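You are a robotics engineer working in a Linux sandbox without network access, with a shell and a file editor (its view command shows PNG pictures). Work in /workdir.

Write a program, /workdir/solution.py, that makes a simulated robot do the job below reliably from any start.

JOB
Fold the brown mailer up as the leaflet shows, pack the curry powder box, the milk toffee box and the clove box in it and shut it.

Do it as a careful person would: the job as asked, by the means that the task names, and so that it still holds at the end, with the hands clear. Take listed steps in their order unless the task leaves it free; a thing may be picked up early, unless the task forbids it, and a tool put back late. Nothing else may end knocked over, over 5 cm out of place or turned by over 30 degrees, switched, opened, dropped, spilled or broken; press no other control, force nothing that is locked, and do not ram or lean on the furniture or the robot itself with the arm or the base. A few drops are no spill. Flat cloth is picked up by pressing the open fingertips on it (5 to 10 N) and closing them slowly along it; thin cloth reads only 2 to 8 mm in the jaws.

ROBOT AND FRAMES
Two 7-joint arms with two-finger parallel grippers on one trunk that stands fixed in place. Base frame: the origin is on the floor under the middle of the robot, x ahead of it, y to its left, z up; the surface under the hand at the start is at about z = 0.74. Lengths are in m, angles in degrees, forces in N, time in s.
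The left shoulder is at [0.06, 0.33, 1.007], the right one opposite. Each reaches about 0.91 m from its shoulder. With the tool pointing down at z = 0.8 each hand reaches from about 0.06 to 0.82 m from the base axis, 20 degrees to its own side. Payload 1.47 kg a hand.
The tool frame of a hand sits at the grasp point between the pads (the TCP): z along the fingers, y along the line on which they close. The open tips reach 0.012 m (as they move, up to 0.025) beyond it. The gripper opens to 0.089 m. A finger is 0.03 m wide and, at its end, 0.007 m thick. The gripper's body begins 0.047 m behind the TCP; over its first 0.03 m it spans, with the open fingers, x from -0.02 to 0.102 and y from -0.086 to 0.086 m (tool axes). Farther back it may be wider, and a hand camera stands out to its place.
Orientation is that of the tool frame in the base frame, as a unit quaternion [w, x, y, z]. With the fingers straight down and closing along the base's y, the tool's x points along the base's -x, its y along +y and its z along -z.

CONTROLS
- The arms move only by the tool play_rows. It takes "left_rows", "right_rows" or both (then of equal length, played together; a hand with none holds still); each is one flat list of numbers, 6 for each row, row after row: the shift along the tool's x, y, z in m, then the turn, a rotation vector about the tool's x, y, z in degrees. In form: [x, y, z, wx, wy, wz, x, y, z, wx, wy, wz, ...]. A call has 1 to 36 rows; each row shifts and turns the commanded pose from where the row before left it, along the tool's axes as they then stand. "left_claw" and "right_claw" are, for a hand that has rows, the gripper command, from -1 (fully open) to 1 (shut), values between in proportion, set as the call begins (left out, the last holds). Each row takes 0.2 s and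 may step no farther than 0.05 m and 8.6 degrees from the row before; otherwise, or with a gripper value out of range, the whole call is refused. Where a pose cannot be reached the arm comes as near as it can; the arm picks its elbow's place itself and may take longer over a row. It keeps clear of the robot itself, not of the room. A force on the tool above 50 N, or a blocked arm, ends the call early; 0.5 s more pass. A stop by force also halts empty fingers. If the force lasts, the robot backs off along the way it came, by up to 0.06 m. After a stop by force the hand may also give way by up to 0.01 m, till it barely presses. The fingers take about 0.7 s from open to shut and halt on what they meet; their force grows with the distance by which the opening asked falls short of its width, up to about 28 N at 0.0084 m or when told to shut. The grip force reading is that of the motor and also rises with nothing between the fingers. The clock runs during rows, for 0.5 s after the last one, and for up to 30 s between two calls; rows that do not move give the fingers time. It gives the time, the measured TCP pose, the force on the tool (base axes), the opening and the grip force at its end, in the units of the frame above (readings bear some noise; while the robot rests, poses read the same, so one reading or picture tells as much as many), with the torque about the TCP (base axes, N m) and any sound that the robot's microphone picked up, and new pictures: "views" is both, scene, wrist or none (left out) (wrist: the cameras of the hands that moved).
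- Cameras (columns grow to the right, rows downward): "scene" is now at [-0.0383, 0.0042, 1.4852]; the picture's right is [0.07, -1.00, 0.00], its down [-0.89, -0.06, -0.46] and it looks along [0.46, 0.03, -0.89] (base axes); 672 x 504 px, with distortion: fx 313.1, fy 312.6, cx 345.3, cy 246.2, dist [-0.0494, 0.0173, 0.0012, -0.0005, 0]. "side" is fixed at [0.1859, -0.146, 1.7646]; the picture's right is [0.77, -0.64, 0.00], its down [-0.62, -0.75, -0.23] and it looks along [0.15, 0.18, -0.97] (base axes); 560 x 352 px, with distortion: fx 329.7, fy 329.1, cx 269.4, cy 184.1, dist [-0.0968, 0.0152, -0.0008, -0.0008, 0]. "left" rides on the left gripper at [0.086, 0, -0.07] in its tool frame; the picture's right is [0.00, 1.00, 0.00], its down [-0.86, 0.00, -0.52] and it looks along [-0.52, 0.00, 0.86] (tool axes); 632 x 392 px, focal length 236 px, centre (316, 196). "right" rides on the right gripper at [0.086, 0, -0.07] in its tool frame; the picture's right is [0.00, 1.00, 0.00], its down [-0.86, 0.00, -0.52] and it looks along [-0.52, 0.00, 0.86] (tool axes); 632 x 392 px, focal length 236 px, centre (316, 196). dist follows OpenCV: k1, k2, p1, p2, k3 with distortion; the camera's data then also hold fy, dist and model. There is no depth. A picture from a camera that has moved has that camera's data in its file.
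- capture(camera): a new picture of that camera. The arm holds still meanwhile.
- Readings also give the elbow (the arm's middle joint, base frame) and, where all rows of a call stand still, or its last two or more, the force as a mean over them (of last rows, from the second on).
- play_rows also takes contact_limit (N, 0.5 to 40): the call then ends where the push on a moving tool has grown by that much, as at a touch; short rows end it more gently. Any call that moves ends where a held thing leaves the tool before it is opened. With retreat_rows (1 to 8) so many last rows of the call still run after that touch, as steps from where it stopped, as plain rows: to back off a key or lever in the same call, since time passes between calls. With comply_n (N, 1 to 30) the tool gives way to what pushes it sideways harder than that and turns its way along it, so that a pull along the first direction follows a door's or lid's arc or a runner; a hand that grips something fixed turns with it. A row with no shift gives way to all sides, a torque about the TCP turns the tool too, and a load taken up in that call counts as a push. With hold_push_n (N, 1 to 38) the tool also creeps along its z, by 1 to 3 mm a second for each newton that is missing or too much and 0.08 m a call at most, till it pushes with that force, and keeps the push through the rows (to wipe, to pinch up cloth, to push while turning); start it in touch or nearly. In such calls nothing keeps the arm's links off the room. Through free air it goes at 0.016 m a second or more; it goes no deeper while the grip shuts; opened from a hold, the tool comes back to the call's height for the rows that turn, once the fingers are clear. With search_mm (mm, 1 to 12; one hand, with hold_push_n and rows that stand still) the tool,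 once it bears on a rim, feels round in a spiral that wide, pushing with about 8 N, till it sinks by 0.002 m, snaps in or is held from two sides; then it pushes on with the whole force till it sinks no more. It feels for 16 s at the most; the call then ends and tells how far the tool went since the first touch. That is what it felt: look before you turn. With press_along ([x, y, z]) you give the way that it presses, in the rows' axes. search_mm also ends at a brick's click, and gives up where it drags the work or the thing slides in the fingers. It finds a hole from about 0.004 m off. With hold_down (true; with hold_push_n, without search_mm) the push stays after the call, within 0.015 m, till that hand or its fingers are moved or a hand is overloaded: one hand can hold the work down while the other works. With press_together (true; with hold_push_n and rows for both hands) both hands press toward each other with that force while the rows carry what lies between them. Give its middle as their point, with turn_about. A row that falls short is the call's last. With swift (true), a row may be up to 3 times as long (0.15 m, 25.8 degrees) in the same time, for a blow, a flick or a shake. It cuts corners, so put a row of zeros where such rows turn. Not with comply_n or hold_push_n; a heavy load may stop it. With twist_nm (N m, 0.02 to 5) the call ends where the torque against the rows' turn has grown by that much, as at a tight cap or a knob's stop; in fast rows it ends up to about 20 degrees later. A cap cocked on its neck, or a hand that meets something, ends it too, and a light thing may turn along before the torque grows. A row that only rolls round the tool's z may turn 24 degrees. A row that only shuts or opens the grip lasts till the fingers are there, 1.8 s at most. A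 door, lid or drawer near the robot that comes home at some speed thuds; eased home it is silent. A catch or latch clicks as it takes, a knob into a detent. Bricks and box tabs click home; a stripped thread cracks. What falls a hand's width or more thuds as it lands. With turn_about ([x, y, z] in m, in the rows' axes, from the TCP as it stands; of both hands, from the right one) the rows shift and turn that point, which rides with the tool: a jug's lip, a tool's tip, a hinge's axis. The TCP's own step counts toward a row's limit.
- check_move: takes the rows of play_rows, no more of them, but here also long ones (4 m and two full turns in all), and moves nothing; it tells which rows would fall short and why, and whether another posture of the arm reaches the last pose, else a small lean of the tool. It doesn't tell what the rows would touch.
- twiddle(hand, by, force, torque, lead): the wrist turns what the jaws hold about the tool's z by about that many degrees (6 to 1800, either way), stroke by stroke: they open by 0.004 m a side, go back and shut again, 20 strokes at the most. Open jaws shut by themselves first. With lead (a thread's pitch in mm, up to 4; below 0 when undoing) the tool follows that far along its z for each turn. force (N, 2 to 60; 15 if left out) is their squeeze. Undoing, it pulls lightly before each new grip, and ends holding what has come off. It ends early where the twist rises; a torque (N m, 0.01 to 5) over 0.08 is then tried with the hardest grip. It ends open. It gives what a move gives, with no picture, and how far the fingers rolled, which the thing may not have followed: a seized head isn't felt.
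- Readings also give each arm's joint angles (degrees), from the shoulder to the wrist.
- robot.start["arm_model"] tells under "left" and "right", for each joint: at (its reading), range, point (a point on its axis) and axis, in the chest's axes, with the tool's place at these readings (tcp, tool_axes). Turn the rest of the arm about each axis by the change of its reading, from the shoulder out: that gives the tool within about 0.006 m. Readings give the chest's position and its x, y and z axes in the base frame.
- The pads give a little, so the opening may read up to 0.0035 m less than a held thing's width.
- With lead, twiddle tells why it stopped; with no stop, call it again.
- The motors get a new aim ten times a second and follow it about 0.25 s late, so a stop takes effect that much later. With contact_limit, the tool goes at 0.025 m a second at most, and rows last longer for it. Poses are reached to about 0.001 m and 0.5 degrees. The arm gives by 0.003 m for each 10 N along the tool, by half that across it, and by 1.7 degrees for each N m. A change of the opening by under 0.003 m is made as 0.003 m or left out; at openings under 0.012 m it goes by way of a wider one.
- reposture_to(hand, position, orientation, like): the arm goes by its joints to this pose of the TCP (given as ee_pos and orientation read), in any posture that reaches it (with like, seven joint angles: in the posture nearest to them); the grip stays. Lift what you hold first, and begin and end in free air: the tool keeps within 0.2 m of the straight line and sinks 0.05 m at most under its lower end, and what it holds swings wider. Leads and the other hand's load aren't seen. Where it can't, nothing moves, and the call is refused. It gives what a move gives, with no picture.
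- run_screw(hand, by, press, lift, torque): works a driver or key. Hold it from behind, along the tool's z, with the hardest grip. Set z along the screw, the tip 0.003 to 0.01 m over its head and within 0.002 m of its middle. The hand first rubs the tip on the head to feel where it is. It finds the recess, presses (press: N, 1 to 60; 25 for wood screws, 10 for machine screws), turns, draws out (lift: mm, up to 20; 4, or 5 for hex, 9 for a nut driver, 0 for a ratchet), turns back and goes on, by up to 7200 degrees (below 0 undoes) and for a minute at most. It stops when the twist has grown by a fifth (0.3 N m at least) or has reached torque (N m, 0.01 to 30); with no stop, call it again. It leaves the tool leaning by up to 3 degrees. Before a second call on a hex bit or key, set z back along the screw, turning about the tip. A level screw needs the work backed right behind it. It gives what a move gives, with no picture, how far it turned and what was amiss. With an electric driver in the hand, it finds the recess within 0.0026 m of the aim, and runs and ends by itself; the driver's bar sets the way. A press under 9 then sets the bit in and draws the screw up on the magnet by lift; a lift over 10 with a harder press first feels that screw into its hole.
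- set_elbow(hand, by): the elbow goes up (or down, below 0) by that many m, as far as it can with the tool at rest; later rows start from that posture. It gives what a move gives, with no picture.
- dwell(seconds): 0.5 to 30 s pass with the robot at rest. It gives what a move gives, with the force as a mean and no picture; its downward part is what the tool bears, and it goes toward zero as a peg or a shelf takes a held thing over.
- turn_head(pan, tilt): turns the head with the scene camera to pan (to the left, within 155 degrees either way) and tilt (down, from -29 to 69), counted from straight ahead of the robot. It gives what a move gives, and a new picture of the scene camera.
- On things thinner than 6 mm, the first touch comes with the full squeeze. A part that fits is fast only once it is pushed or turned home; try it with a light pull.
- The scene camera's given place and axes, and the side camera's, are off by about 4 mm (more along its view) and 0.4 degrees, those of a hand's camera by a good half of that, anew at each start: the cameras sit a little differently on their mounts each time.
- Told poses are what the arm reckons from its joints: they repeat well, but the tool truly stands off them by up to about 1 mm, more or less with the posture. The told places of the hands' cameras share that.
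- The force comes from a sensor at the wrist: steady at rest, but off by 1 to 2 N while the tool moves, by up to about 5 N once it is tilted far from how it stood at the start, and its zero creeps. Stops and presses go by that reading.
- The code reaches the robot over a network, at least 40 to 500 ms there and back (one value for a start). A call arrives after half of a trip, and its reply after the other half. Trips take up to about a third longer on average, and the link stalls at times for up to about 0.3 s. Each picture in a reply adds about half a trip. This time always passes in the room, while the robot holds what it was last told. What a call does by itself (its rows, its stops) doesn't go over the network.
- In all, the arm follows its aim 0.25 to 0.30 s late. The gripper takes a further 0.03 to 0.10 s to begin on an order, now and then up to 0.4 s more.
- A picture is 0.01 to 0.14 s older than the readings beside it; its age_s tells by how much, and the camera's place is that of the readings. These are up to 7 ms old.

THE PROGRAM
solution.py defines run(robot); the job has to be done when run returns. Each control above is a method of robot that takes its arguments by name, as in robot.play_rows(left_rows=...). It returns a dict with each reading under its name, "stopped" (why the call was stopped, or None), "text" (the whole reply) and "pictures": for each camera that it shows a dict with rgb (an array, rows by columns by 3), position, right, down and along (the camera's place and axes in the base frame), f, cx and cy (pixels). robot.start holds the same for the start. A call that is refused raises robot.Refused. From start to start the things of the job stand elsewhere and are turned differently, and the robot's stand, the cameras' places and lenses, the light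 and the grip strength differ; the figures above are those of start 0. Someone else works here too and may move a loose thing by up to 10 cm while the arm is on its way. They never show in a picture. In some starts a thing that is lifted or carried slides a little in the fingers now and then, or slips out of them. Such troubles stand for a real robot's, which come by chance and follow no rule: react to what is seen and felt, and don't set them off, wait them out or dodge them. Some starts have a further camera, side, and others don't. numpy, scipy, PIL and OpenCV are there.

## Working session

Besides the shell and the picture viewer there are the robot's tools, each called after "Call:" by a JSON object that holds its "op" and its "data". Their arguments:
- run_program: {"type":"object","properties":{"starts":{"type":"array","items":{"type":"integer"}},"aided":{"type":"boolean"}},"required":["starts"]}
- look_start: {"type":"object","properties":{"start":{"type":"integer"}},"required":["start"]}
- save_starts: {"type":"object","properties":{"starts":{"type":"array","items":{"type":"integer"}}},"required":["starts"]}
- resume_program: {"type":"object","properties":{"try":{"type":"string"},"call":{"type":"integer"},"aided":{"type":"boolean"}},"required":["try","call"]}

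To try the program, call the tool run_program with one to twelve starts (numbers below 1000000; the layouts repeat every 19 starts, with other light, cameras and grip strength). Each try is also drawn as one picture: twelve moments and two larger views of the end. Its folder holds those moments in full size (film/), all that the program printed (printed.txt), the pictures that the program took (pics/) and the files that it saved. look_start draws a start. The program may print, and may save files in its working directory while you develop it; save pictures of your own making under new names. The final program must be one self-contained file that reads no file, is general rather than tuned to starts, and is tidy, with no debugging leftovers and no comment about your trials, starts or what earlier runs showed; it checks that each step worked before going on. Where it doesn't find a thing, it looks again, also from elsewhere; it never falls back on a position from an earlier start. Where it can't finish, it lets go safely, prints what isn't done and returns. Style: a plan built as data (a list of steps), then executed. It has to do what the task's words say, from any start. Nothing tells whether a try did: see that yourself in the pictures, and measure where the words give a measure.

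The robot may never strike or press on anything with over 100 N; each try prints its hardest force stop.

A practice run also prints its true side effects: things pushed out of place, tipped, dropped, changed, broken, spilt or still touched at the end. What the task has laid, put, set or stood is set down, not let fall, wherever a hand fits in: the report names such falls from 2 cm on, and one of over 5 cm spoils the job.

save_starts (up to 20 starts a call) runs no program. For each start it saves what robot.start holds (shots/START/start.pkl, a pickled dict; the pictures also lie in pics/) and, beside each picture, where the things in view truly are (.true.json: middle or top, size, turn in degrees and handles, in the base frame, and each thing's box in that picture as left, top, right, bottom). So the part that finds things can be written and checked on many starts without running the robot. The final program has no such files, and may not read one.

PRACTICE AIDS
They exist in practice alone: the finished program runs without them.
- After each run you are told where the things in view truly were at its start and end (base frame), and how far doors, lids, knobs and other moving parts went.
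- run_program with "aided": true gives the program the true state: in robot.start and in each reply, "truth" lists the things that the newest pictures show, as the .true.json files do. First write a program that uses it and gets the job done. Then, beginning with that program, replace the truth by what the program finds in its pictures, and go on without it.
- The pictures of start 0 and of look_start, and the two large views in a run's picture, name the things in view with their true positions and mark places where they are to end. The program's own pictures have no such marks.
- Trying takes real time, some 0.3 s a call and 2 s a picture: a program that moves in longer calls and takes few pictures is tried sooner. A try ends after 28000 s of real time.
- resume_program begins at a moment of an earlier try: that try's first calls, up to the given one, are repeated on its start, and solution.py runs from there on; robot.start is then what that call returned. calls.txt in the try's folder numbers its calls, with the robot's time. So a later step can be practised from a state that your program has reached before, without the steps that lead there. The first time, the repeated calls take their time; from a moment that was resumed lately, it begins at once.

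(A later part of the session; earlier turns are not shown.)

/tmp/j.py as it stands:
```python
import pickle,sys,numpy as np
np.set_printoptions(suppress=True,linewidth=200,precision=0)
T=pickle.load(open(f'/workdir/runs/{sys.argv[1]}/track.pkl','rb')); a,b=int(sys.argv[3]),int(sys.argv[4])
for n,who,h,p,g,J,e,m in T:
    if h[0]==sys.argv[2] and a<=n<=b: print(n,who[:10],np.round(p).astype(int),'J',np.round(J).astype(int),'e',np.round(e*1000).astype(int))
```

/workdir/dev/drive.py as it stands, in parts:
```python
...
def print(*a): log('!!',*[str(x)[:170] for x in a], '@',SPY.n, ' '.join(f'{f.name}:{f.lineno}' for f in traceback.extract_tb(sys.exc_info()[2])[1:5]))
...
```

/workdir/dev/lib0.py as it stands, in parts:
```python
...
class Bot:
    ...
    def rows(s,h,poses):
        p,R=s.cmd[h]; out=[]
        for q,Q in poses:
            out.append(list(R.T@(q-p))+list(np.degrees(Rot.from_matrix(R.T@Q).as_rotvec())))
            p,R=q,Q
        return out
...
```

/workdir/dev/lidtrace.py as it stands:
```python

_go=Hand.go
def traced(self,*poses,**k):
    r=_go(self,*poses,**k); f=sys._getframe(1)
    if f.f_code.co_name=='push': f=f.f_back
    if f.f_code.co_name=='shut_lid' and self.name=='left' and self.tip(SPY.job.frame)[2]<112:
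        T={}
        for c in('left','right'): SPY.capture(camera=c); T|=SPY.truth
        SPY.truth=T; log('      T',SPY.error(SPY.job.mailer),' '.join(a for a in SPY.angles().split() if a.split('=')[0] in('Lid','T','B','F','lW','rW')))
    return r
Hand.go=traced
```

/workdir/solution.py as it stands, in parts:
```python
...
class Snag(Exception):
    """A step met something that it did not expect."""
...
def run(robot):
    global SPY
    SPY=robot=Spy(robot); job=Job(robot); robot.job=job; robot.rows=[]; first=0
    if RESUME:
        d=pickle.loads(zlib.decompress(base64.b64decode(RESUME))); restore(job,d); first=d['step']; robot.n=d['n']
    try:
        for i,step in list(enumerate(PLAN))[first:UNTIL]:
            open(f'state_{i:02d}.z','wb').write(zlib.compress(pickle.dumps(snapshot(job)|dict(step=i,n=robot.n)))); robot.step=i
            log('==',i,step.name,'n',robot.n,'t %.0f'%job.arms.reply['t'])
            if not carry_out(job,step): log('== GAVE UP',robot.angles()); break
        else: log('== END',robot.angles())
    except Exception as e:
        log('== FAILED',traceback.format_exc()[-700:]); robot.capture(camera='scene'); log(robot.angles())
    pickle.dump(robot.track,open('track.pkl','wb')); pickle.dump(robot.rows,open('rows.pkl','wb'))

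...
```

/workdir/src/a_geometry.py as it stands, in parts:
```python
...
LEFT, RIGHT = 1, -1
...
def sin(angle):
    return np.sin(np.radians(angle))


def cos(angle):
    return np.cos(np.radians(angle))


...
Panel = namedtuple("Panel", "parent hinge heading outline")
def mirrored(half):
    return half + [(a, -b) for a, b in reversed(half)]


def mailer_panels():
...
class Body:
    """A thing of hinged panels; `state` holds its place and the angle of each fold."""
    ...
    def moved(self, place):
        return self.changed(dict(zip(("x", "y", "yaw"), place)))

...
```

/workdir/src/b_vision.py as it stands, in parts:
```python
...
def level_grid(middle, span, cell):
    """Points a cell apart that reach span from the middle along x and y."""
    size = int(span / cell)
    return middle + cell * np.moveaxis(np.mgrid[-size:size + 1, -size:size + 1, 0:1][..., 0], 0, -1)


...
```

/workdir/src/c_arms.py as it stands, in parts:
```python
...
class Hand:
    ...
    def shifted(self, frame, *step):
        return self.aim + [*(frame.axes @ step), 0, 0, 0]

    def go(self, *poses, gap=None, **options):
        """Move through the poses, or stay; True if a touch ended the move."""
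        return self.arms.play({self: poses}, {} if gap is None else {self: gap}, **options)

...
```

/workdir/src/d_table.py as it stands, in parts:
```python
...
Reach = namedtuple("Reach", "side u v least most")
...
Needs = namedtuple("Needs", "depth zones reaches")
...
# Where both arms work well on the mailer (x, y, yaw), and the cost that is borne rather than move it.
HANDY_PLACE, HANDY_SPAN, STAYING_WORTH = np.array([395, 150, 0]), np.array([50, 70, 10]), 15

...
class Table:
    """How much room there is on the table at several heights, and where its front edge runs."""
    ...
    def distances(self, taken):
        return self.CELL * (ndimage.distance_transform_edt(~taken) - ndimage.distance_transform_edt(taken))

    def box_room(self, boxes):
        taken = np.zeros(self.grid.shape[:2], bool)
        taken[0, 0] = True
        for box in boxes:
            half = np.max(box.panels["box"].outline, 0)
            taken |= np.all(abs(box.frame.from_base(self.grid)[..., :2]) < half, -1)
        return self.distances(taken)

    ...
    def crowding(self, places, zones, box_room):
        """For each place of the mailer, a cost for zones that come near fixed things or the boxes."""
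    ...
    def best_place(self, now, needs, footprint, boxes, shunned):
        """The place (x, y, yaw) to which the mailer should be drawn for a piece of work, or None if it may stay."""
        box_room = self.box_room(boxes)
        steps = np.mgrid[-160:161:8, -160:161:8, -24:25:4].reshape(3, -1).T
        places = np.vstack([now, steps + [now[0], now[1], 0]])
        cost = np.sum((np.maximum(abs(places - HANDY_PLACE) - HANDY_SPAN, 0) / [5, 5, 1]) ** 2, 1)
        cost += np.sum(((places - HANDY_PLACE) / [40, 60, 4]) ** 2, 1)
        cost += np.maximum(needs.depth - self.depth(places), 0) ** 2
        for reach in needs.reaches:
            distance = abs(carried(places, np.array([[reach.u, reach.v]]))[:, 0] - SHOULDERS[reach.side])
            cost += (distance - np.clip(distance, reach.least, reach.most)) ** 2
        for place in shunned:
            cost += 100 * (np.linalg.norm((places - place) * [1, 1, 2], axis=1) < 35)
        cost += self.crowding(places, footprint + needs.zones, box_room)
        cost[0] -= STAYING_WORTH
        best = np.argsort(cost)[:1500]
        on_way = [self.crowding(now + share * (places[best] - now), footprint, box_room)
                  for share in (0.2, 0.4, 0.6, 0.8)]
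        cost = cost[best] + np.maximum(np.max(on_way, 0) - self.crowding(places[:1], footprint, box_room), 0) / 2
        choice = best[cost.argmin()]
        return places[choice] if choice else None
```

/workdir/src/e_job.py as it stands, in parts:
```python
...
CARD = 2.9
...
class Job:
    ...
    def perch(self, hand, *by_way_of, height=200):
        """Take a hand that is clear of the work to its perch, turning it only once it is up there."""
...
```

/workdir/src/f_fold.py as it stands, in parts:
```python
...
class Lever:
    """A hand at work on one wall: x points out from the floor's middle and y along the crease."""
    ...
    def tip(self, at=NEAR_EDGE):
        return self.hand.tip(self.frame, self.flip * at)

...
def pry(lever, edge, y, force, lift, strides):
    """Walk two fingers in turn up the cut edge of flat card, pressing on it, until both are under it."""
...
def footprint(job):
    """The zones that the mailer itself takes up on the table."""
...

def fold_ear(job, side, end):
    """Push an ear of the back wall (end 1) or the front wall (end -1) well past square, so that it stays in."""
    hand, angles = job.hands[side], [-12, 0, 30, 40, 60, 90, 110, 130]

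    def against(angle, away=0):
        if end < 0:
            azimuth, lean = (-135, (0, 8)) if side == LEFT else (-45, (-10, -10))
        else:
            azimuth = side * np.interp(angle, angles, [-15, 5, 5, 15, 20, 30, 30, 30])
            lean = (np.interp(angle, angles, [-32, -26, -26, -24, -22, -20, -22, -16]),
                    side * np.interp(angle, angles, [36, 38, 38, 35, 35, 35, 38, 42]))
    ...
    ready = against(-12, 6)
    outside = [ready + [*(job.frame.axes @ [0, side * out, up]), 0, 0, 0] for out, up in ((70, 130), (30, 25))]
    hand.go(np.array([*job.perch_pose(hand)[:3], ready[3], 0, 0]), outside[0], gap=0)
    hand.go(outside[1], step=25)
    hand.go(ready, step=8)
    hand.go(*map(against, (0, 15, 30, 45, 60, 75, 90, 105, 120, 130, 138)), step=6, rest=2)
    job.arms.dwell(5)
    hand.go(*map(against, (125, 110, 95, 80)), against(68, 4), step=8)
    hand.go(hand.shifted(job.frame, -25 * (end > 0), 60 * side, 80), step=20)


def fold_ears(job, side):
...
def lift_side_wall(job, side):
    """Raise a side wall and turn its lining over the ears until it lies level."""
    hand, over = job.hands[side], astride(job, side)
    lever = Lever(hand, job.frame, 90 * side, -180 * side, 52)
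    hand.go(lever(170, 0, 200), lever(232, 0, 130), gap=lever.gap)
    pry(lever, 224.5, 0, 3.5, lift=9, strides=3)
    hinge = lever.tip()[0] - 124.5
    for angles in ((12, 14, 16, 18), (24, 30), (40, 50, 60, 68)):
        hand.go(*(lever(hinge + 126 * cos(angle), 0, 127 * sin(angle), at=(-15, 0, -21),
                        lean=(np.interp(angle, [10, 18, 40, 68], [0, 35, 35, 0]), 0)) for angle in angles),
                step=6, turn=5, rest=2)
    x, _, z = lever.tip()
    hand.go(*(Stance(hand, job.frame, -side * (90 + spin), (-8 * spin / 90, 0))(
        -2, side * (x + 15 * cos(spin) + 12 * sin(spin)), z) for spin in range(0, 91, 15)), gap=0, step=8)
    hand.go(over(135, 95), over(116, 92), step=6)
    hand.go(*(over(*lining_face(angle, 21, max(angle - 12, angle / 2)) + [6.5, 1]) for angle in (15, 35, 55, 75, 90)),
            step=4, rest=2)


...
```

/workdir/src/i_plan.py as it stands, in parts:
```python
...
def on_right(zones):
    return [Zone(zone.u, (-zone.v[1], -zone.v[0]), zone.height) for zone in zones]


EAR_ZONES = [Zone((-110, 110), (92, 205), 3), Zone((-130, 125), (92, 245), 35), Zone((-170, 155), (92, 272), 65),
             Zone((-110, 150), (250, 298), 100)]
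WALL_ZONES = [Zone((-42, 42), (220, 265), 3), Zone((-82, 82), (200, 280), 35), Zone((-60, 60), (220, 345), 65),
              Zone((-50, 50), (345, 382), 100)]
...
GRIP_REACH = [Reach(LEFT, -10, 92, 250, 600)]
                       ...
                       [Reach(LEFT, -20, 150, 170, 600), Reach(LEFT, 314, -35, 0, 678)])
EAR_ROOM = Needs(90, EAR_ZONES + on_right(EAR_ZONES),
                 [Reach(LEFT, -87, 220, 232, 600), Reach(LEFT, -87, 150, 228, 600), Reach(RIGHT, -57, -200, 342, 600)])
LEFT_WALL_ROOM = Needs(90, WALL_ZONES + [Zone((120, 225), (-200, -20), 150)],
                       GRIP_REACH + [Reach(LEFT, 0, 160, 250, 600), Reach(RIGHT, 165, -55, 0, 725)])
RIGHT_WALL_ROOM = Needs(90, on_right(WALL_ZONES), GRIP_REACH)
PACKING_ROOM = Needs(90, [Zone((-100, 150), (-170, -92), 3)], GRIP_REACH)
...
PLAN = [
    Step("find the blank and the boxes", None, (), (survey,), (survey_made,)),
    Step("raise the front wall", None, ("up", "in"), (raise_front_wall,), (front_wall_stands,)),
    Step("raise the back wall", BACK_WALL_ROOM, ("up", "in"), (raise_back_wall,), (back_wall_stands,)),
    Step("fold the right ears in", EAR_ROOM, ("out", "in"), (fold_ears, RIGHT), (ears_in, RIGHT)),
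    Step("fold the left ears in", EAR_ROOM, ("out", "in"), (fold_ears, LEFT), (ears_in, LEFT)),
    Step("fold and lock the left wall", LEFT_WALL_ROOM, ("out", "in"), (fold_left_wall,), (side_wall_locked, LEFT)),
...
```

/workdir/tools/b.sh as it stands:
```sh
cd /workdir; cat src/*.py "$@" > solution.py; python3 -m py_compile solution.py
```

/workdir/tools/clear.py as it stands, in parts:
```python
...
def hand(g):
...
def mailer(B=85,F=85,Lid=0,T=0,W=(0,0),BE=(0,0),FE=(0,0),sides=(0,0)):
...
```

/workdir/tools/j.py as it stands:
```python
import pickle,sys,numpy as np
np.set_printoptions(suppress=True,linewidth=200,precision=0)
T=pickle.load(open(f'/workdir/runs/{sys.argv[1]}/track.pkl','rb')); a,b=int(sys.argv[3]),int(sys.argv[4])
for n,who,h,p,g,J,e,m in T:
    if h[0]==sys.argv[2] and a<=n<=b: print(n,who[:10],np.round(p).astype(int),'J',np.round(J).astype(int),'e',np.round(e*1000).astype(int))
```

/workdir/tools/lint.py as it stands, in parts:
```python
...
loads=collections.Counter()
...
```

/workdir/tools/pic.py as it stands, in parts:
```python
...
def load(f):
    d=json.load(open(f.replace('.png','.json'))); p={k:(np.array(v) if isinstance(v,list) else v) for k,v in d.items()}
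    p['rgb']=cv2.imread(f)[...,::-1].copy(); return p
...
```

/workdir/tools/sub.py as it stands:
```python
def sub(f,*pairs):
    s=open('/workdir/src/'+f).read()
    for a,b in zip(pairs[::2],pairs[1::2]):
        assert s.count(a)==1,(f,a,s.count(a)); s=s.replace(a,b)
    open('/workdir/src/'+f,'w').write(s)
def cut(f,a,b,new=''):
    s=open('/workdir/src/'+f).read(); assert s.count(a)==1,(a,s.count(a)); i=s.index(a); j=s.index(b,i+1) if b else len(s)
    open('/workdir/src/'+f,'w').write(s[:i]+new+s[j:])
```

```bash
cd /workdir && python3 tools/j.py 067_start143 r 316 340; grep -n "PLACE" runs/067_start143/log.txt | head -8 | cut -c1-150; grep -A22 "^== 6" runs/067_start143/log.txt | cut -c1-170 | head -8;  echo; python3 tools/j.py 067_start124 r 156 180; python3 tools/j.py 067_start162 r 160 167
```

```text
320 traced [ 305 -101  892   79    0    0] J [-30 -54  66 146  50  72 -76] e [-110 -178 1198]
321 traced [ 303 -103  794   74    0    0] J [-38 -49  86 151  65  57 -77] e [ -81 -154 1201]
322 traced [ 303 -103  769   74    0    0] J [-42 -49  93 151  70  53 -80] e [ -69 -141 1198]
323 traced [ 304 -103  762   74    0    0] J [-44 -49  95 151  71  52 -80] e [ -65 -138 1197]
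324 traced [ 303 -101  763   74    0    0] J [-43 -49  95 151  71  52 -80] e [ -66 -139 1197]
325 traced [304 -96 763  74   0   0] J [-44 -49  96 150  70  52 -79] e [ -65 -137 1197]
326 traced [304 -95 762  74   0   0] J [-44 -49  96 150  70  53 -79] e [ -64 -137 1196]
327 traced [310 -96 768  82   8  -2] J [-54 -44  97 145  64  59 -88] e [ -19 -133 1215]
328 traced [303 -93 768  75  -8   2] J [-35 -51  96 153  72  45 -75] e [ -98 -154 1188]
329 traced [312 -93 767  82   8  -2] J [-54 -41  98 145  63  57 -88] e [ -13 -138 1222]
330 traced [307 -90 764  78   0   0] J [-45 -45  97 149  67  49 -81] e [ -52 -143 1210]
331 traced [308 -83 772  78  -7 -34] J [ -55    0   97  159  111   21 -144] e [  99 -295 1300]
332 traced [310 -72 797  78  -7 -34] J [ -60   16  104  157  107    5 -142] e [ 138 -363 1292]
333 traced [322 -14 859  78   0   0] J [  -1   53   80  109  124  -71 -159] e [ 300 -282 1177]
334 traced [317 -16 862 110  -3   0] J [  -2   79   99  115  101  -94 -175] e [ 348 -287 1070]
335 traced [317 -16 862 110  -3   0] J [  -2   79   98  115  101  -94 -175] e [ 348 -287 1071]
336 traced [315 -16 881 110  -3   0] J [  -2   76  100  114  104  -95 -176] e [ 344 -286 1085]
337 traced [313 -16 898 109  -3   0] J [  -2   74  101  114  106  -95 -175] e [ 340 -286 1097]
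338 traced [310 -16 908 109  -3   0] J [  -1   73  102  113  107  -96 -175] e [ 338 -284 1102]
339 traced [311 -22 917 109  -3   0] J [  -3   71  102  114  109  -95 -176] e [ 336 -293 1112]
64:   PLACE [402.7 141.8  32. ] -> [338.7 149.8   0. ] crowding [0.] [1.] depth [93.3]
131:   PLACE [332.4 150.8   1.8] -> [348.4 134.8 -12. ] crowding [0.] [12.2] depth [102.9]
187:   PLACE [347.6 134.5 -11.9] -> None crowding [0.] [12.2] depth [102.1]
232:   PLACE [348.9 136.2 -11.8] -> None crowding [0.] [0.] depth [103.4]
310:   PLACE [354.8 141.4 -11.7] -> None crowding [0.] [0.2] depth [109.3]
352:   PLACE [355.6 140.8 -11.8] -> None crowding [0.] [0.2] depth [110.1]
386:   PLACE [357.2 141.8 -11.7] -> [397.2 181.8   0. ] crowding [0.] [0.] depth [151.9]
431:   PLACE [397.5 181.8   0.1] -> [357.5 181.8   0. ] crowding [0.] [0.] depth [112.2]
== 6 fold and lock the right wall n 307 t 713
308 traced r[-19.3 -149.4 200.2] F[0.1 0.1 0. ] g0.0  
309 traced r[56.3 -264.2 320. ] F[0. -0.2 0.4]  
311 traced r[-21.3 -149.3 200.4] F[0.1 -0.3 0. ]  
   >> 312 r [354.8 141.4 -11.7] err [-0.2 -0.6  0.3] sup 0.99 [0.2 0.4 0.1] lBE=90 lFE=90 lI=98 lO=90 lTop=82 rBE=76 rFE=80 T=1
   PLACE [354.8 141.4 -11.7] -> None crowding [0.] [0.2] depth [109.3]
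   >> 313 l [356.2 142.1 -11.9] err [1.2 0.1 0.1] sup 0.92 [0.2 0.3 0.1] lBE=90 lFE=90 lI=98 lO=90 lTop=82 rBE=76 rFE=80 T=1
   ELBOW 314 left -0.04 [  37.  564. 1189.] [  65.  589. 1153.] [  82.  -66.  -53.  143.  -47.   91. -127.]

159 traced [387 -99 904   3 -39 -28] J [-13 -37  62 160 123  19 -62] e [ -82 -251 1256]
160 traced [395 -60 799   3 -39 -28] J [-47 -44 102 152 154  31 -78] e [ -45 -141 1211]
161 traced [402 -29 776   3 -39 -28] J [-54 -49 111 146 158  31 -76] e [ -39 -113 1186]
162 traced [346  55 772 -42 -25 -37] J [-72 -27 130 139 154  25 -39] e [  47 -164 1254]
163 fold_ear [345  55 772 -42 -25 -37] J [-72 -27 130 139 154  25 -39] e [  47 -164 1254]
164 traced [344  -6 772 -35 -28 -30] J [-61 -25 119 145 157  19 -52] e [  28 -178 1261]
165 traced [306 -60 852 -35 -28 -30] J [  8 -21  54 158 143   6 -42] e [ -20 -299 1292]
166 traced [304 -32 914 -47 -13 -14] J [ 96  -1 -43 125 176 -37 -77] e [  92 -291 1300]
167 traced [303 -32 914 -47 -13 -14] J [ 96  -1 -43 125 176 -37 -77] e [  92 -292 1300]
168 traced [287 -49 981 -47 -13 -14] J [ 96 -11 -36 123 166 -48 -66] e [  93 -343 1303]
169 traced [ 287  -49 1033  -47  -13  -14] J [ 96 -13 -35 115 166 -57 -68] e [  92 -349 1302]
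170 traced [ 301  -14 1036  -47   -2   -3] J [175 -36 -90  94 142 -84 -45] e [ 235 -292 1245]
171 traced [ 354 -135 1084  -47    0    0] J [150 -38 -76  95 142 -94 -60] e [ 234 -374 1244]
173 traced [ 302   -6 1035  180    0    0] J [ -19  -32   58  119   27   81 -150] e [ -50 -245 1270]
160 traced [396 -65 800   3 -39 -28] J [-46 -48 101 154 151  34 -72] e [ -61 -133 1194]
161 traced [402 -37 775   3 -39 -28] J [-51 -53 110 148 155  34 -71] e [ -54 -108 1170]
162 traced [345  50 772 -42 -24 -38] J [-66 -29 125 141 152  27 -35] e [  32 -159 1249]
163 fold_ear [345  50 772 -42 -25 -38] J [-66 -29 125 141 152  27 -35] e [  32 -159 1249]
164 traced [344 -12 772 -35 -28 -30] J [-57 -28 116 147 154  22 -46] e [  13 -172 1255]
165 traced [307 -66 852 -35 -29 -30] J [  8 -22  53 160 141   8 -39] e [ -27 -300 1290]
166 traced [304 -36 915 -47 -13 -13] J [112   0 -59 124 176 -38 -77] e [  93 -290 1300]
167 traced [303 -36 915 -47 -13 -13] J [112   0 -59 124 176 -38 -78] e [  93 -291 1300]
```

```bash
cd /workdir && cat > tools/sing.py <<'EOF'
import pickle,sys,glob,numpy as np,collections
np.set_printoptions(suppress=True,linewidth=200,precision=0)
out=collections.defaultdict(list)
for r in sorted(glob.glob(f'/workdir/runs/{sys.argv[1]}_*')):
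    try: T=pickle.load(open(r+'/track.pkl','rb')); R=pickle.load(open(r+'/rows.pkl','rb'))
    except: continue
    stepof={n:st for st,n,h,p,g,m in R}; ns=np.array(sorted(stepof)); G=collections.defaultdict(list)
    for t in T: G[stepof[ns[max(np.searchsorted(ns,t[0])-1,0)]],t[2]].append(t)
    for k,E in G.items():
        t=min(E,key=lambda t:t[5][5]); out[k].append((round(t[5][5]),r.split('/')[-1][:3]+'_'+r.split('start')[-1],t[7],t[3],max(e[5][3] for e in E),max(abs(e[5][4]) for e in E),max(abs(e[5][6]) for e in E)))
if len(sys.argv)==2:
    for k,v in sorted(out.items()):
        print(k,'J6min',np.sort([x[0] for x in v])[:8],'med',np.median([x[0] for x in v]),'J4max',round(max(x[4] for x in v)),'J5',round(max(x[5] for x in v)),'J7',round(max(x[6] for x in v)))
else:
    k=(int(sys.argv[2]),sys.argv[3]); u,v=map(float,sys.argv[4:6]); S=60+(330j if k[1]=='left' else -330j)
    L=[(round(abs(x[2][0]+1j*x[2][1]+np.exp(1j*np.radians(x[2][2]))*(u+1j*v)-S)),x[0],x[1],x[2].round().astype(int)) for x in out[k]]
    print('; '.join(f'{a} J{b} {d}' for a,b,c,d in sorted(L,key=lambda x:x[0])))
EOF
python3 tools/sing.py "06[357]"; python3 tools/sing.py "06[357]" 6 right 0 -224;  python3 tools/sing.py "06[357]" 3 right -57 -200
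```

```text
(0, 'left') J6min [22 22 23 23 23 23 23 23] med 25.0 J4max 168 J5 62 J7 175
(0, 'right') J6min [66 66 66 66 68 69 69 70] med 76.0 J4max 128 J5 89 J7 175
(1, 'left') J6min [30 30 32 36 37 38 38 39] med 47.0 J4max 174 J5 100 J7 166
(1, 'right') J6min [21 21 22 24 24 25 25 25] med 33.0 J4max 148 J5 83 J7 176
(2, 'left') J6min [22 28 28 28 28 28 28 28] med 29.0 J4max 168 J5 69 J7 176
(2, 'right') J6min [-6  3  4 15 17 21 21 22] med 32.0 J4max 158 J5 111 J7 171
(3, 'left') J6min [44 45 45 49 49 49 51 52] med 62.0 J4max 161 J5 92 J7 163
(3, 'right') J6min [-95 -94 -94 -93 -93 -93 -92 -92] med -53.0 J4max 173 J5 176 J7 161
(4, 'left') J6min [-22 -21 -21 -20 -19 -17 -16 -14] med -4.0 J4max 172 J5 87 J7 146
(4, 'right') J6min [22 23 23 25 25 26 27 28] med 32.0 J4max 140 J5 75 J7 160
(5, 'left') J6min [19 22 32 34 35 37 37 39] med 48.0 J4max 167 J5 92 J7 159
(5, 'right') J6min [29 30 31 33 33 34 34 35] med 39.0 J4max 147 J5 76 J7 169
(6, 'left') J6min [36 47 47 47 48 49 49 50] med 56.0 J4max 168 J5 95 J7 149
(6, 'right') J6min [-96  17  17  18  20  21  21  23] med 35.0 J4max 159 J5 124 J7 176
(7, 'left') J6min [60 62 68 70 76 89] med 69.0 J4max 164 J5 90 J7 140
(7, 'right') J6min [27 38 42 43 43 44 47 47] med 51.0 J4max 161 J5 92 J7 171
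(8, 'left') J6min [88 89 90 90 91 94] med 90.0 J4max 142 J5 54 J7 143
(8, 'right') J6min [15 26 28 33 34 35 40 40] med 50.0 J4max 160 J5 96 J7 168
(9, 'left') J6min [53 88 88 90 91 92] med 89.0 J4max 160 J5 80 J7 146
(9, 'right') J6min [28 28 29 29 32 40 42 42] med 50.0 J4max 164 J5 88 J7 135
(10, 'left') J6min [34 35 36 37 37 38 38 42] med 50.5 J4max 164 J5 88 J7 175
(10, 'right') J6min [65 66 66 66 67 67 67 67] med 72.0 J4max 128 J5 51 J7 174
(11, 'left') J6min [26 36 38 60 60 61 61 61] med 61.0 J4max 167 J5 92 J7 156
(11, 'right') J6min [3 5 6 6 6 6 7 7] med 20.0 J4max 147 J5 123 J7 152
(12, 'left') J6min [12 14 16 17 18 18 18 21] med 25.0 J4max 170 J5 108 J7 160
(12, 'right') J6min [17 19 33 33 35 40 41 42] med 48.0 J4max 145 J5 83 J7 168
(13, 'left') J6min [10 10 11 12 12 12 14 15] med 21.0 J4max 175 J5 82 J7 161
(13, 'right') J6min [ 0 10 10 10 10 11 11 12] med 28.0 J4max 149 J5 76 J7 168
354 J-96 [355 141 -12]; 377 J18 [368  91   3]; 378 J21 [362 101   4]; 384 J17 [394  86   0]; 386 J17 [394  85   0]; 416 J26 [391 148   0]; 416 J23 [391 147   0]; 421 J21 [397 146   0]; 421 J32 [398 146   0]; 422 J20 [395 148   0]; 426 J34 [391 162   0]; 434 J32 [394 175  -1]; 437 J33 [392 177   0]; 437 J34 [392 179   0]; 443 J37 [371 190   5]; 444 J33 [399 181   0]; 447 J34 [396 190   0]; 447 J36 [384 203   0]; 448 J39 [378 197   3]; 450 J37 [392 199   0]; 451 J35 [391 201   0]; 454 J35 [398 199   0]; 460 J39 [397 208   0]; 462 J38 [395 213   0]; 462 J39 [394 216  -1]; 465 J38 [398 213   0]; 466 J39 [396 219  -1]; 466 J38 [400 213   0]; 478 J39 [422 187   4]; 478 J41 [391 239   0]; 489 J42 [396 250   0]; 522 J46 [442 233   4]; 527 J46 [449 232   4]
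317 J-46 [344 105  -8]; 328 J-92 [337 128 -12]; 331 J-83 [348 125 -12]; 337 J-93 [352 129 -12]; 339 J-91 [419  58  -8]; 340 J-83 [346 136 -12]; 342 J-91 [425  57  -8]; 342 J-88 [384  96  -4]; 343 J-94 [354 135 -12]; 343 J-88 [384  97  -4]; 355 J-92 [435  49  -4]; 356 J-95 [436  49  -4]; 359 J-93 [400  90   0]; 359 J-84 [349 157 -12]; 361 J-94 [398  95   1]; 362 J-93 [442  50  -4]; 363 J12 [349 160  -8]; 365 J35 [364 145  -4]; 371 J-53 [343 175 -12]; 382 J-84 [347 185 -12]; 389 J26 [391 155  -4]; 391 J26 [393 155  -4]; 395 J22 [400 155  -4]; 407 J20 [388 173   0]; 408 J20 [388 175   0]; 412 J29 [363 206  -4]; 412 J21 [384 183   0]; 413 J15 [376 191   0]; 415 J31 [368 206  -4]; 419 J8 [391 177   4]; 436 J26 [437 167   0]; 447 J27 [453 151   4]; 483 J35 [398 236  12]
```

```bash
cd /workdir && python3 tools/sing.py "067" 2 right -10 -176; python3 tools/sing.py "06[57]" 11 right 56 -120;  python3 tools/sing.py "06[57]" 13 right -10 -97; python3 tools/j.py 067_start124 r 180 215 | tail -14; grep -n "^16[6-9]\|^17[0-9]" runs/067_start129/log.txt | cut -c1-120 | head -12
```

```text
375 J17 [332  89   8]; 380 J3 [294 153   0]; 404 J4 [336 149   0]; 426 J-6 [297 213  -4]; 433 J25 [335 196  -4]; 433 J15 [299 227 -12]; 439 J30 [340 193   0]; 527 J30 [438 140  21]; 530 J30 [402 142  31]; 531 J29 [401 141  32]; 568 J32 [421 275   7]
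482 J12 [394  74   0]; 483 J9 [392  81  -1]; 496 J13 [374 106   4]; 497 J14 [382 100   4]; 514 J6 [390 131   0]; 520 J20 [384 117   8]; 521 J6 [397 135  -1]; 528 J13 [395 132   4]; 535 J6 [392 159   0]; 535 J3 [393 161  -1]; 539 J5 [394 163   0]; 543 J6 [396 168  -1]; 544 J7 [397 167   0]; 552 J20 [399 149   8]; 556 J7 [401 223 -16]; 568 J25 [403 157  11]; 569 J10 [395 203   0]; 570 J26 [404 156  12]; 581 J24 [408 169  12]; 589 J19 [410 191   8]
447 J26 [395  75   0]; 450 J12 [391  83   0]; 461 J30 [376 106   4]; 463 J31 [382 103   4]; 481 J37 [385 117   8]; 485 J28 [390 132   0]; 494 J28 [399 136  -1]; 495 J33 [396 135   3]; 510 J11 [394 161   0]; 511 J10 [394 162  -1]; 513 J10 [394 165   0]; 514 J18 [399 151   8]; 519 J10 [398 170   0]; 520 J10 [398 172  -1]; 527 J23 [404 157  12]; 530 J23 [404 161  12]; 540 J23 [409 170  12]; 548 J11 [396 207   1]; 554 J20 [411 192   8]; 563 J0 [410 228 -17]
184 traced [320 -18 915  77   0   0] J [-38 -51  75 131  50  75 -66] e [ -80 -156 1204]
186 traced [301  -8 966  77   0   0] J [-34 -52  67 127  47  82 -63] e [ -94 -169 1204]
187 traced [ 354 -136 1085   77    0    0] J [-38 -44  47 119  31  94 -76] e [ -57 -188 1241]
189 traced [301  -8 965 180   0   0] J [ -14  -27   60  129   25   67 -148] e [ -36 -259 1280]
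203 traced [217 -40 903 -58 -12  -8] J [ 30 -39  38 160  24  42 105] e [ -88 -377 1261]
204 traced [226   0 798 -58 -12  -7] J [  0 -10  69 159   4  13 124] e [  27 -281 1299]
205 traced [233  29 772 -58 -12  -7] J [-54 -12 124 154   4   9 125] e [  44 -234 1288]
206 traced [321  67 772 -58 -12  -7] J [-84 -20 145 138  17  13 105] e [  74 -185 1267]
207 fold_ear [321  67 772 -58 -12  -7] J [-84 -20 145 138  17  13 105] e [  74 -185 1267]
208 traced [298  11 773 -58 -12  -7] J [-74 -12 134 151  12   8 108] e [  69 -225 1285]
209 traced [285 -49 852 -57 -12  -8] J [-75  28 123 157 -51  36 148] e [ 132 -428 1278]
210 traced [302  -7 965 -57   0   0] J [-59  27 120 129 -25  67 131] e [ 155 -399 1280]
211 traced [ 354 -135 1085  -57    0    0] J [-75  44 133 119 -31  94 122] e [ 144 -492 1242]
213 traced [302  -8 964 180   0   0] J [ -15  -27   60  129   25   67 -148] e [ -34 -258 1280]
157:166 traced (26) r[16.2 -62.5 14.1] F[-0.3 -0.5 0.7]  
158:167 fold_ear (26) r[16.3 -62.7 14. ] F[-0.3 -0.6 0.8]  
159:168 traced (25) r[29.2 -125.4 13.3] F[0.3 0.1 0.5]  
160:169 traced (25) r[5.1 -185.9 93.4] F[0.5 0.1 0.4]  
161:170 traced (25) r[-88.7 -194.5 138.6] F[0.1 -0.2 0.3] g0.0  
162:171 traced (25) r[-88.9 -155.1 35.2] F[0.1 0. 0.3]  
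163:172 traced (25) r[-90.3 -125. 7.6] F[0. -0.1 0.5]  
164:173 traced (25) r[-13.3 -68.2 7.5] F[0.9 -0.4 0.7]  
165:174 fold_ear (24) r[-13.3 -68.3 7.5] F[0.9 -0.4 0.6]  
166:175 traced (24) r[-23.4 -128.3 6.9] F[0.3 -0.1 0.5]  
167:176 traced (24) r[-22.3 -187.7 88.8] F[0.3 -0.4 0.4]  
168:177 traced (25) r[-20. -149.3 200.3] F[0.7 0.6 0. ] g0.0  
```

```bash
cd /workdir && grep -n "^17[7-9]\|^18[0-3]" runs/067_start129/log.txt | cut -c1-120 | head -8; grep -n "GAUGE" runs/067_start143/log.txt | tail -5 | cut -c1-200; cat tools/r.sh; ls runs/067_start143/state*; grep -n "^==\|^!!" runs/067_start143/log.txt | tail -8 | cut -c1-80
```

```text
168:177 traced (25) r[-20. -149.3 200.3] F[0.7 0.6 0. ] g0.0  
169:178 traced (24) r[18.6 -267.1 321.1] F[-0.2 -0. 0. ]  
170:180 traced (24) r[-20.9 -150.5 199.7] F[0.4 -0.1 0.1]  
171:181 traced l[-16. 41.5 71.5] F[0.2 -0.2 0.1] ERR[-2 2 -12 0 0 0] J[127 -61 -87 134 -71 67 -104]  
172:182 traced l[-19.9 150. 199.4] F[0. -0.2 0.4] g0.0  
173:183 traced l[-20. 150. 199.4] F[-0.1 -0. 0.3]  
350:   GAUGE {'right wall': 30, 'right ridge': 0, 'right lining': 0} F=89 lTop=84 rBE=77 rFE=81 rO=27 rTop=4
384:   GAUGE {'right wall': 30, 'right ridge': 0, 'right lining': 0} F=89 lTop=84 rBE=78 rFE=81 rO=26 rTop=4
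429:   GAUGE {'right wall': 30, 'right ridge': 0, 'right lining': 0} F=89 lTop=85 rBE=78 rFE=81 rO=26 rTop=4
473:   GAUGE {'right wall': 30, 'right ridge': 0, 'right lining': 0} F=89 lTop=86 rBE=78 rFE=81 rO=26 rTop=4
519:   GAUGE {'right wall': 30, 'right ridge': 0, 'right lining': 0} F=89 lTop=86 rBE=78 rFE=81 rO=26 rTop=4
# usage: r.sh run start step [until] : build solution.py that resumes at this step of that run
cd /workdir; python3 - "$@" <<'PY'
import sys,glob,base64,zlib,pickle,os,re
run=[r for r in glob.glob(f'runs/{int(sys.argv[1]):03d}_*') if re.search(r'start%s(\D|$)'%sys.argv[2],r)][0]; z=open(f'{run}/state_{int(sys.argv[3]):02d}.z','rb').read()
src=''.join(open(f).read() for f in sorted(glob.glob('src/*.py'))+['dev/hook.py','dev/drive.py'])
until=sys.argv[4] if len(sys.argv)>4 else '99'
src=src.replace('#RESUME_HERE',f"RESUME='{base64.b64encode(z).decode()}'; UNTIL={until}")
open('solution.py','w').write(src); compile(src,'s','exec')
print('try',os.path.basename(run),'call',pickle.loads(zlib.decompress(z))['n'],len(z))
PY
runs/067_start143/state_00.z
runs/067_start143/state_01.z
runs/067_start143/state_02.z
runs/067_start143/state_03.z
runs/067_start143/state_04.z
runs/067_start143/state_05.z
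runs/067_start143/state_06.z
227:== 5 fold and lock the left wall n 231 t 550
305:== 6 fold and lock the right wall n 307 t 713
333:!! fold and lock the right wall: the right hand did not get where it was sen
367:!! fold and lock the right wall: the card's edge was not felt @ 366 fold_rig
414:!! fold and lock the right wall: the card's edge was not felt @ 412 fold_rig
458:!! fold and lock the right wall: the card's edge was not felt @ 453 fold_rig
504:!! fold and lock the right wall: the card's edge was not felt @ 497 fold_rig
520:== GAVE UP F=89 lTop=86 rBE=78 rFE=81 rO=26 rTop=4
```

```bash
cd /workdir && cat > /tmp/e.py <<'EOF'
exec(open('tools/sub.py').read())
cut('f_fold.py','''    lever = Lever(hand, job.frame, 90 * side, -180 * side, 52)
''','''    x, _, z = lever.tip()
''','''    lever, hinge = Lever(hand, job.frame, 90 * side, -180 * side, 52), 97
    raised = job.mailer.state[f"{hand.name} wall"]

    def under_edge(angle, away=0):
        angle = max(angle, raised - 10)
        return lever(hinge + 126 * cos(angle) + away, 0, 127 * sin(angle), at=(-15, 0, -21),
                     lean=(np.interp(angle, [10, 18, 40, 68], [0, 35, 35, 0]), 0))

    hand.go(lever(170, 0, 200), lever(232, 0, 130), gap=lever.gap)
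    if raised < 10:
        pry(lever, 224.5, 0, 3.5, lift=9, strides=3)
        hinge = lever.tip()[0] - 124.5
    else:
        hand.go(under_edge(12, 20), step=10)
    for angles in ((12, 14, 16, 18), (24, 30), (40, 50, 60, 68)):
        hand.go(*map(under_edge, angles), step=6, turn=5, rest=2)
''')
sub('f_fold.py','''    hand.go(hand.shifted(job.frame, -25 * (end > 0), 60 * side, 80), step=20)
''','''    hand.go(hand.shifted(job.frame, -25 * (end > 0), 60 * side, 80), step=20)
    job.perch(hand)
''','''            fold_ear(job, side, end)
    job.perch(hand)
''','''            fold_ear(job, side, end)
''')
sub('i_plan.py','''RIGHT_WALL_ROOM = Needs(90, on_right(WALL_ZONES), GRIP_REACH)''','''RIGHT_WALL_ROOM = Needs(90, on_right(WALL_ZONES), GRIP_REACH + [Reach(RIGHT, 0, -224, 382, 600)])''')
EOF
python3 /tmp/e.py; sed -n '/^def lift_side_wall/,/^def lock/p' src/f_fold.py; sed -n 334,352p runs/067_start143/log.txt | cut -c1-110
```

```text
def lift_side_wall(job, side):
    """Raise a side wall and turn its lining over the ears until it lies level."""
    hand, over = job.hands[side], astride(job, side)
    lever, hinge = Lever(hand, job.frame, 90 * side, -180 * side, 52), 97
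    raised = job.mailer.state[f"{hand.name} wall"]

    def under_edge(angle, away=0):
        angle = max(angle, raised - 10)
        return lever(hinge + 126 * cos(angle) + away, 0, 127 * sin(angle), at=(-15, 0, -21),
                     lean=(np.interp(angle, [10, 18, 40, 68], [0, 35, 35, 0]), 0))

    hand.go(lever(170, 0, 200), lever(232, 0, 130), gap=lever.gap)
    if raised < 10:
        pry(lever, 224.5, 0, 3.5, lift=9, strides=3)
        hinge = lever.tip()[0] - 124.5
    else:
        hand.go(under_edge(12, 20), step=10)
    for angles in ((12, 14, 16, 18), (24, 30), (40, 50, 60, 68)):
        hand.go(*map(under_edge, angles), step=6, turn=5, rest=2)
    x, _, z = lever.tip()
    hand.go(*(Stance(hand, job.frame, -side * (90 + spin), (-8 * spin / 90, 0))(
        -2, side * (x + 15 * cos(spin) + 12 * sin(spin)), z) for spin in range(0, 91, 15)), gap=0, step=8)
    hand.go(over(135, 95), over(116, 92), step=6)
    hand.go(*(over(*lining_face(angle, 21, max(angle - 12, angle / 2)) + [6.5, 1]) for angle in (15, 35, 55, 75, 90)),
            step=4, rest=2)


def lock_side_wall(job, side):
335 traced (20) r[-3.8 -161.6 97. ] F[-0.1 -0.7 0.1] g0.0  
336 traced (19) r[-5.8 -161.9 116.1] F[0.2 -0.9 -0.4] ERR[2 0 -51 0 0 0] J[-2 76 100 114 104 -95 -176]  
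337 traced (20) r[-7.6 -162.5 133.2] F[0.1 0. -0.1] ERR[-2 0 -137 -1 0 0] J[-2 74 101 114 106 -95 -175]  
338 traced (19) r[-10.6 -162.3 143.3] F[0.2 0. -0.2] g0.0 ERR[5 -14 -127 0 -3 0] J[-1 73 102 113 107 -96 -175]
339 traced (19) r[-8.7 -167.9 152.6] F[0.3 -0. 0. ] ERR[-44 107 -167 0 -3 0] J[-3 71 102 114 109 -95 -176]  
341 traced (20) r[-19.1 -151. 269.2] F[0.3 0.1 -0.1]  
342 traced l[-1.6 93. 9.5] F[1.5 0.7 5.6]  
343 traced l[-2. 92.9 9.4] F[-0.1 1.3 -0.2] g25.1  
344 traced l[-15.1 93.6 75.1] F[-0.1 1.2 -0.4]  
345 traced l[-15.9 92.8 270. ] F[0. 1.2 -0.4]  
346 traced l[-19.1 150.3 270.4] F[-0.3 0.8 0.1] g0.0  
347 traced l[-19.4 150.1 270.1] F[-0.4 0.9 0.2]  
   >> 348 r [355.5 140.5 -11.9] err [-0.5 -0.5  0.1] sup 0.95 [0.5 1.8 0.2] lFE=90 lI=96 lO=90 lTop=84 rFE=81 
349 traced r[-19. -150.5 269.1] F[0.2 -0.1 -0.1] g0.0  
350 traced r[-19.1 -150.2 199.8] F[0.6 0.1 0.2]  
   >> 351 r [355.6 141.8 -11.9] err [-0.1  0.8  0.1] sup 0.92 [0.5 1.8 0.2] F=89 lTop=84 rBE=77 rFE=81 rO=27 r
   GAUGE {'right wall': 30, 'right ridge': 0, 'right lining': 0} F=89 lTop=84 rBE=77 rFE=81 rO=27 rTop=4
   >> 352 r [355.6 140.8 -11.8] err [-0.1 -0.2  0.2] sup 0.98 [0.3 0.6 0.1] F=89 lTop=84 rBE=77 rFE=81 rO=27 r
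   PLACE [355.6 140.8 -11.8] -> None crowding [0.] [0.2] depth [110.1]
```

```bash
cd /workdir && cat > /tmp/e.py <<'EOF'
exec(open('tools/sub.py').read())
sub('f_fold.py','''    raised = job.mailer.state[f"{hand.name} wall"]
''','''    raised = job.mailer.state[f"{hand.name} wall"]
    if job.mailer.state[f"{hand.name} ridge"]:
        raise Snag("the wall has sprung back with its lining turned over")
''')
EOF
python3 /tmp/e.py; sh tools/r.sh 67 143 6 7; sed -i "s/restore(job,d); first=d\['step'\]; robot.n=d\['n'\]/restore(job,d); first=d['step']; robot.n=351; job.note({'right wall':30})/" solution.py; grep -c "right wall':30" solution.py
```

```text
try 067_start143 call 307 3034
1
```

Call:
{"op": "resume_program", "data": {"try": "067_start143", "call": 351, "aided": true}}

```text
start 143: the program ran to its end; ended at 917 s after 63 calls; force stops 0; side effects: none; picture: runs/068_start143/film.png
truly, at the start (base frame, m): brown mailer middle [0.397, 0.142, 0.741], turned -60.0 degrees; curry powder box middle [0.383, -0.155, 0.75], turned 84.0 degrees; brown mailer inside top [0.4, 0.144, 0.743], turned -60.0 degrees; milk toffee box middle [0.517, -0.117, 0.749], turned 173.0 degrees; clove box middle [0.527, -0.213, 0.749], turned -154.0 degrees; brown mailer back wall middle [0.473, 0.186, 0.741], turned to -0.0 degrees (shut 90.0, open 0.0); brown mailer right back ear middle [0.53, 0.083, 0.741], turned to 0.0 degrees (shut 90.0, open 0.0); brown mailer right outer wall middle [0.46, 0.033, 0.741], turned to -0.0 degrees (shut 90.0, open 0.0); cup lid middle [0.535, -0.372, 0.746], turned 90.0 degrees; cup lid middle [0.617, -0.35, 0.746], turned 90.0 degrees; brown mailer front wall middle [0.322, 0.099, 0.741], turned to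 0.0 degrees (shut 90.0, open 0.0); brown mailer right wall top middle [0.477, 0.003, 0.741], turned to 0.0 degrees (shut 90.0, open 0.0); brown mailer lid middle [0.546, 0.228, 0.741], turned to -0.0 degrees (shut 90.0, open 0.0); brown mailer right front ear middle [0.381, -0.002, 0.741], turned to -0.0 degrees (shut 90.0, open 0.0); brown mailer right lid wing middle [0.6, 0.136, 0.741], turned to 0.0 degrees (shut 90.0, open 0.0); brown mailer left back ear middle [0.413, 0.287, 0.741], turned to 0.0 degrees (shut 90.0, open 0.0)
truly, at the end (base frame, m): brown mailer middle [0.397, 0.179, 0.741], turned -90.0 degrees; curry powder box middle [0.383, -0.155, 0.75], turned 84.0 degrees; brown mailer inside top [0.401, 0.179, 0.743], turned -90.0 degrees; milk toffee box middle [0.517, -0.117, 0.749], turned 173.0 degrees; clove box middle [0.527, -0.213, 0.749], turned -154.0 degrees; brown mailer left lid wing middle [0.455, 0.286, 0.858], turned to 0.0 degrees (shut 90.0, open 0.0); brown mailer right lid wing middle [0.454, 0.072, 0.858], turned to 0.0 degrees (shut 90.0, open 0.0); brown mailer tuck flap middle [0.455, 0.179, 0.939], turned to -0.9 degrees (shut 90.0, open 0.0); brown mailer left wall top middle [0.397, 0.272, 0.803], turned to 85.9 degrees (shut 90.0, open 0.0); brown mailer right wall top middle [0.396, 0.087, 0.803], turned to 81.5 degrees (shut 90.0, open 0.0); brown mailer lid middle [0.454, 0.179, 0.857], turned to 0.9 degrees (shut 90.0, open 0.0); brown mailer left outer wall middle [0.397, 0.275, 0.772], turned to 89.5 degrees (shut 90.0, open 0.0); brown mailer right outer wall middle [0.396, 0.083, 0.772], turned to 89.6 degrees (shut 90.0, open 0.0); brown mailer left inner wall middle [0.397, 0.268, 0.773], turned to 93.4 degrees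 (shut 90.0, open 0.0); brown mailer right inner wall middle [0.396, 0.091, 0.774], turned to 97.7 degrees (shut 90.0, open 0.0); brown mailer left front ear middle [0.365, 0.272, 0.771], turned to 89.5 degrees (shut 90.0, open 0.0)
truly, parts that move: brown mailer back wall turns from 90 (shut) to 0 (open) degrees: -0 at the start, -0.1 to 146.5 on the way, 89 at the end; brown mailer right back ear turns from 90 (shut) to 0 (open) degrees: 0 at the start, -23.3 to 132 on the way, 90 at the end; brown mailer right outer wall turns from 90 (shut) to 0 (open) degrees: -0 at the start, -2.6 to 90.4 on the way, 89.6 at the end; brown mailer front wall turns from 90 (shut) to 0 (open) degrees: 0 at the start, 0 to 143.8 on the way, 89.1 at the end; brown mailer right wall top turns from 90 (shut) to 0 (open) degrees: 0 at the start, -1.1 to 98.8 on the way, 81.5 at the end; brown mailer lid turns from 90 (shut) to 0 (open) degrees: -0 at the start, -0 to 14.4 on the way, 0.9 at the end; brown mailer right front ear turns from 90 (shut) to 0 (open) degrees: -0 at the start, -20.5 to 137.9 on the way, 89.5 at the end; brown mailer right lid wing turns from 90 (shut) to 0 (open) degrees: 0 at the start, 0 to 0.1 on the way, 0 at the end
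```

```bash
cd /workdir && cat > /tmp/e.py <<'EOF'
exec(open('tools/sub.py').read())
sub('i_plan.py','''EAR_ROOM = Needs(90, EAR_ZONES + on_right(EAR_ZONES),
                 [Reach(LEFT, -87, 220, 232, 600), Reach(LEFT, -87, 150, 228, 600), Reach(RIGHT, -57, -200, 342, 600)])
''','''RIGHT_EAR_ROOM = Needs(90, on_right(EAR_ZONES), [Reach(LEFT, -20, 150, 230, 600), Reach(RIGHT, -57, -200, 355, 600)])
LEFT_EAR_ROOM = Needs(90, EAR_ZONES, [Reach(LEFT, -87, 220, 232, 600), Reach(LEFT, -87, 150, 228, 600)])
''','''"fold the right ears in", EAR_ROOM''','''"fold the right ears in", RIGHT_EAR_ROOM''','''"fold the left ears in", EAR_ROOM''','''"fold the left ears in", LEFT_EAR_ROOM''')
sub('d_table.py','np.array([50, 70, 10]), 15','np.array([50, 70, 10]), 8','(places - HANDY_PLACE) / [40, 60, 4]','(places - HANDY_PLACE) / [20, 50, 4]')
EOF
python3 /tmp/e.py; sh tools/b.sh; python3 tools/lint.py; cat > tools/places.py <<'EOF'
import sys,glob,zlib,pickle,numpy as np,re
src=''.join(open(f).read() for f in sorted(glob.glob('/workdir/src/*.py'))); exec(src)
class J: pass
for r in sorted(glob.glob(f'/workdir/runs/{sys.argv[1]}_*')):
    out=[]; place=None
    for i in (2,3,4,5,6,7,10):
        try: d=pickle.loads(zlib.decompress(open(f'{r}/state_{i:02d}.z','rb').read()))
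        except FileNotFoundError: break
        job=Job.__new__(Job); job.mailer=Body(mailer_panels(),CARD,740); job.mailer.state=d['state']
        if place is not None: job.mailer=job.mailer.moved(place)
        T=Table.__new__(Table); T.__dict__=d['table']; T.grid=level_grid(T.grid,600,T.CELL); n=len(T.grid)
        T.room={k:T.distances(np.unpackbits(v)[:n*n].reshape(n,n)>0) for k,v in T.room.items()}
        boxes=[]
        for k,(st,q) in d['boxes'].items():
            b=Body({"box":Panel(None,(0,0),0,mirrored([(-q[0]/2,q[1]/2),(q[0]/2,q[1]/2)]))},q[2],0); b.state=st; boxes.append(b)
        fp=footprint(job); g=T.best_place(job.mailer.place,PLAN[i].room,fp,boxes,[]); place=job.mailer.place if g is None else g
        c=T.crowding(np.array([place]),fp+PLAN[i].room.zones,T.box_room(boxes))[0]
        out.append(('-' if g is None else '%d,%d,%d'%tuple(g))+('(%d)'%c if c>3 else ''))
    s=int(r.split('start')[-1]); print(s,'L',s%19,' | '.join(out),flush=True)
EOF
python3 tools/places.py "06[57]"
```

```text
unused def run
unused in __init__ {'image'}
[] 0 1706
26 L 7 328,152,0 | 392,152,0 | 400,56,-4 | 392,80,0 | - | - | 376,104,4
27 L 8 327,204,0 | 391,212,0 | 391,204,-4 | - | 383,236,0(4) | 391,156,0 | 407,188,8(37)
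29 L 10 336,196,0 | 392,148,0 | 344,132,-12(4) | 384,140,0 | 392,180,0 | - | 392,132,0
32 L 13 340,169,0 | 396,161,0 | 388,153,-4 | - | 396,193,0 | - | 396,169,0
34 L 15 279,128,8(20) | 407,128,4 | 399,56,-4(12) | 375,80,4 | 391,152,0 | - | 391,80,0
38 L 0 286,147,0(12) | 398,147,0 | 398,91,0 | 398,107,4 | 398,147,0 | - | 382,107,8
41 L 3 288,260,-4(36) | 440,220,0 | 400,164,-8(18) | 376,172,4 | 392,196,0 | - | 400,156,12
42 L 4 377,185,0 | 393,185,0 | -(4) | - | 393,217,0 | - | 393,161,0
43 L 5 295,227,-8(15) | 391,179,0 | 367,155,-4 | 367,163,0 | 391,211,0 | - | 399,139,16(25)
44 L 6 295,228,-4(36) | 383,220,-4 | 407,156,-4(8) | 383,164,4 | 391,188,0 | 383,220,0 | 399,148,8(17)
124 L 10 337,213,0 | 393,149,0 | 345,133,-12(4) | 377,141,0 | 393,181,0 | - | 393,133,0
125 L 11 336,197,-4 | 392,189,0 | 440,133,4 | - | 424,189,4 | 392,149,0 | 392,165,0
126 L 12 347,152,0 | - | 395,88,0 | - | 395,152,0 | - | 379,112,4
127 L 13 341,193,0 | 397,161,0 | 389,153,-4 | - | 397,201,0 | 381,193,0 | 397,161,0
128 L 14 348,242,-4 | 412,234,-8(5) | 388,226,-12(30) | 372,234,-4(4) | 396,242,0(33) | 396,202,0 | -
129 L 15 295,152,0(36) | 391,128,0 | 399,56,-4(12) | 375,80,4 | 391,152,0 | - | 391,80,0
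130 L 16 301,234,-8(12) | 397,194,0 | 445,138,8 | 389,202,8 | 397,218,0 | - | 397,154,8
131 L 17 373,219,0 | 397,179,0 | 389,179,0 | - | 397,219,0 | - | 397,163,0
132 L 18 296,204,-4(36) | 392,196,0 | - | 376,196,0 | 392,236,0 | 392,204,0 | 408,220,-16(72)
143 L 10 338,157,0 | 394,149,0 | 346,125,-12 | 370,173,4 | -
162 L 10 336,149,-4 | 392,149,0 | 344,125,-12 | 368,173,4 | - | - | 392,141,4
```

```bash
cd /workdir && sh tools/b.sh dev/hook.py dev/drive.py dev/lidtrace.py
```

```text
(no output)
```

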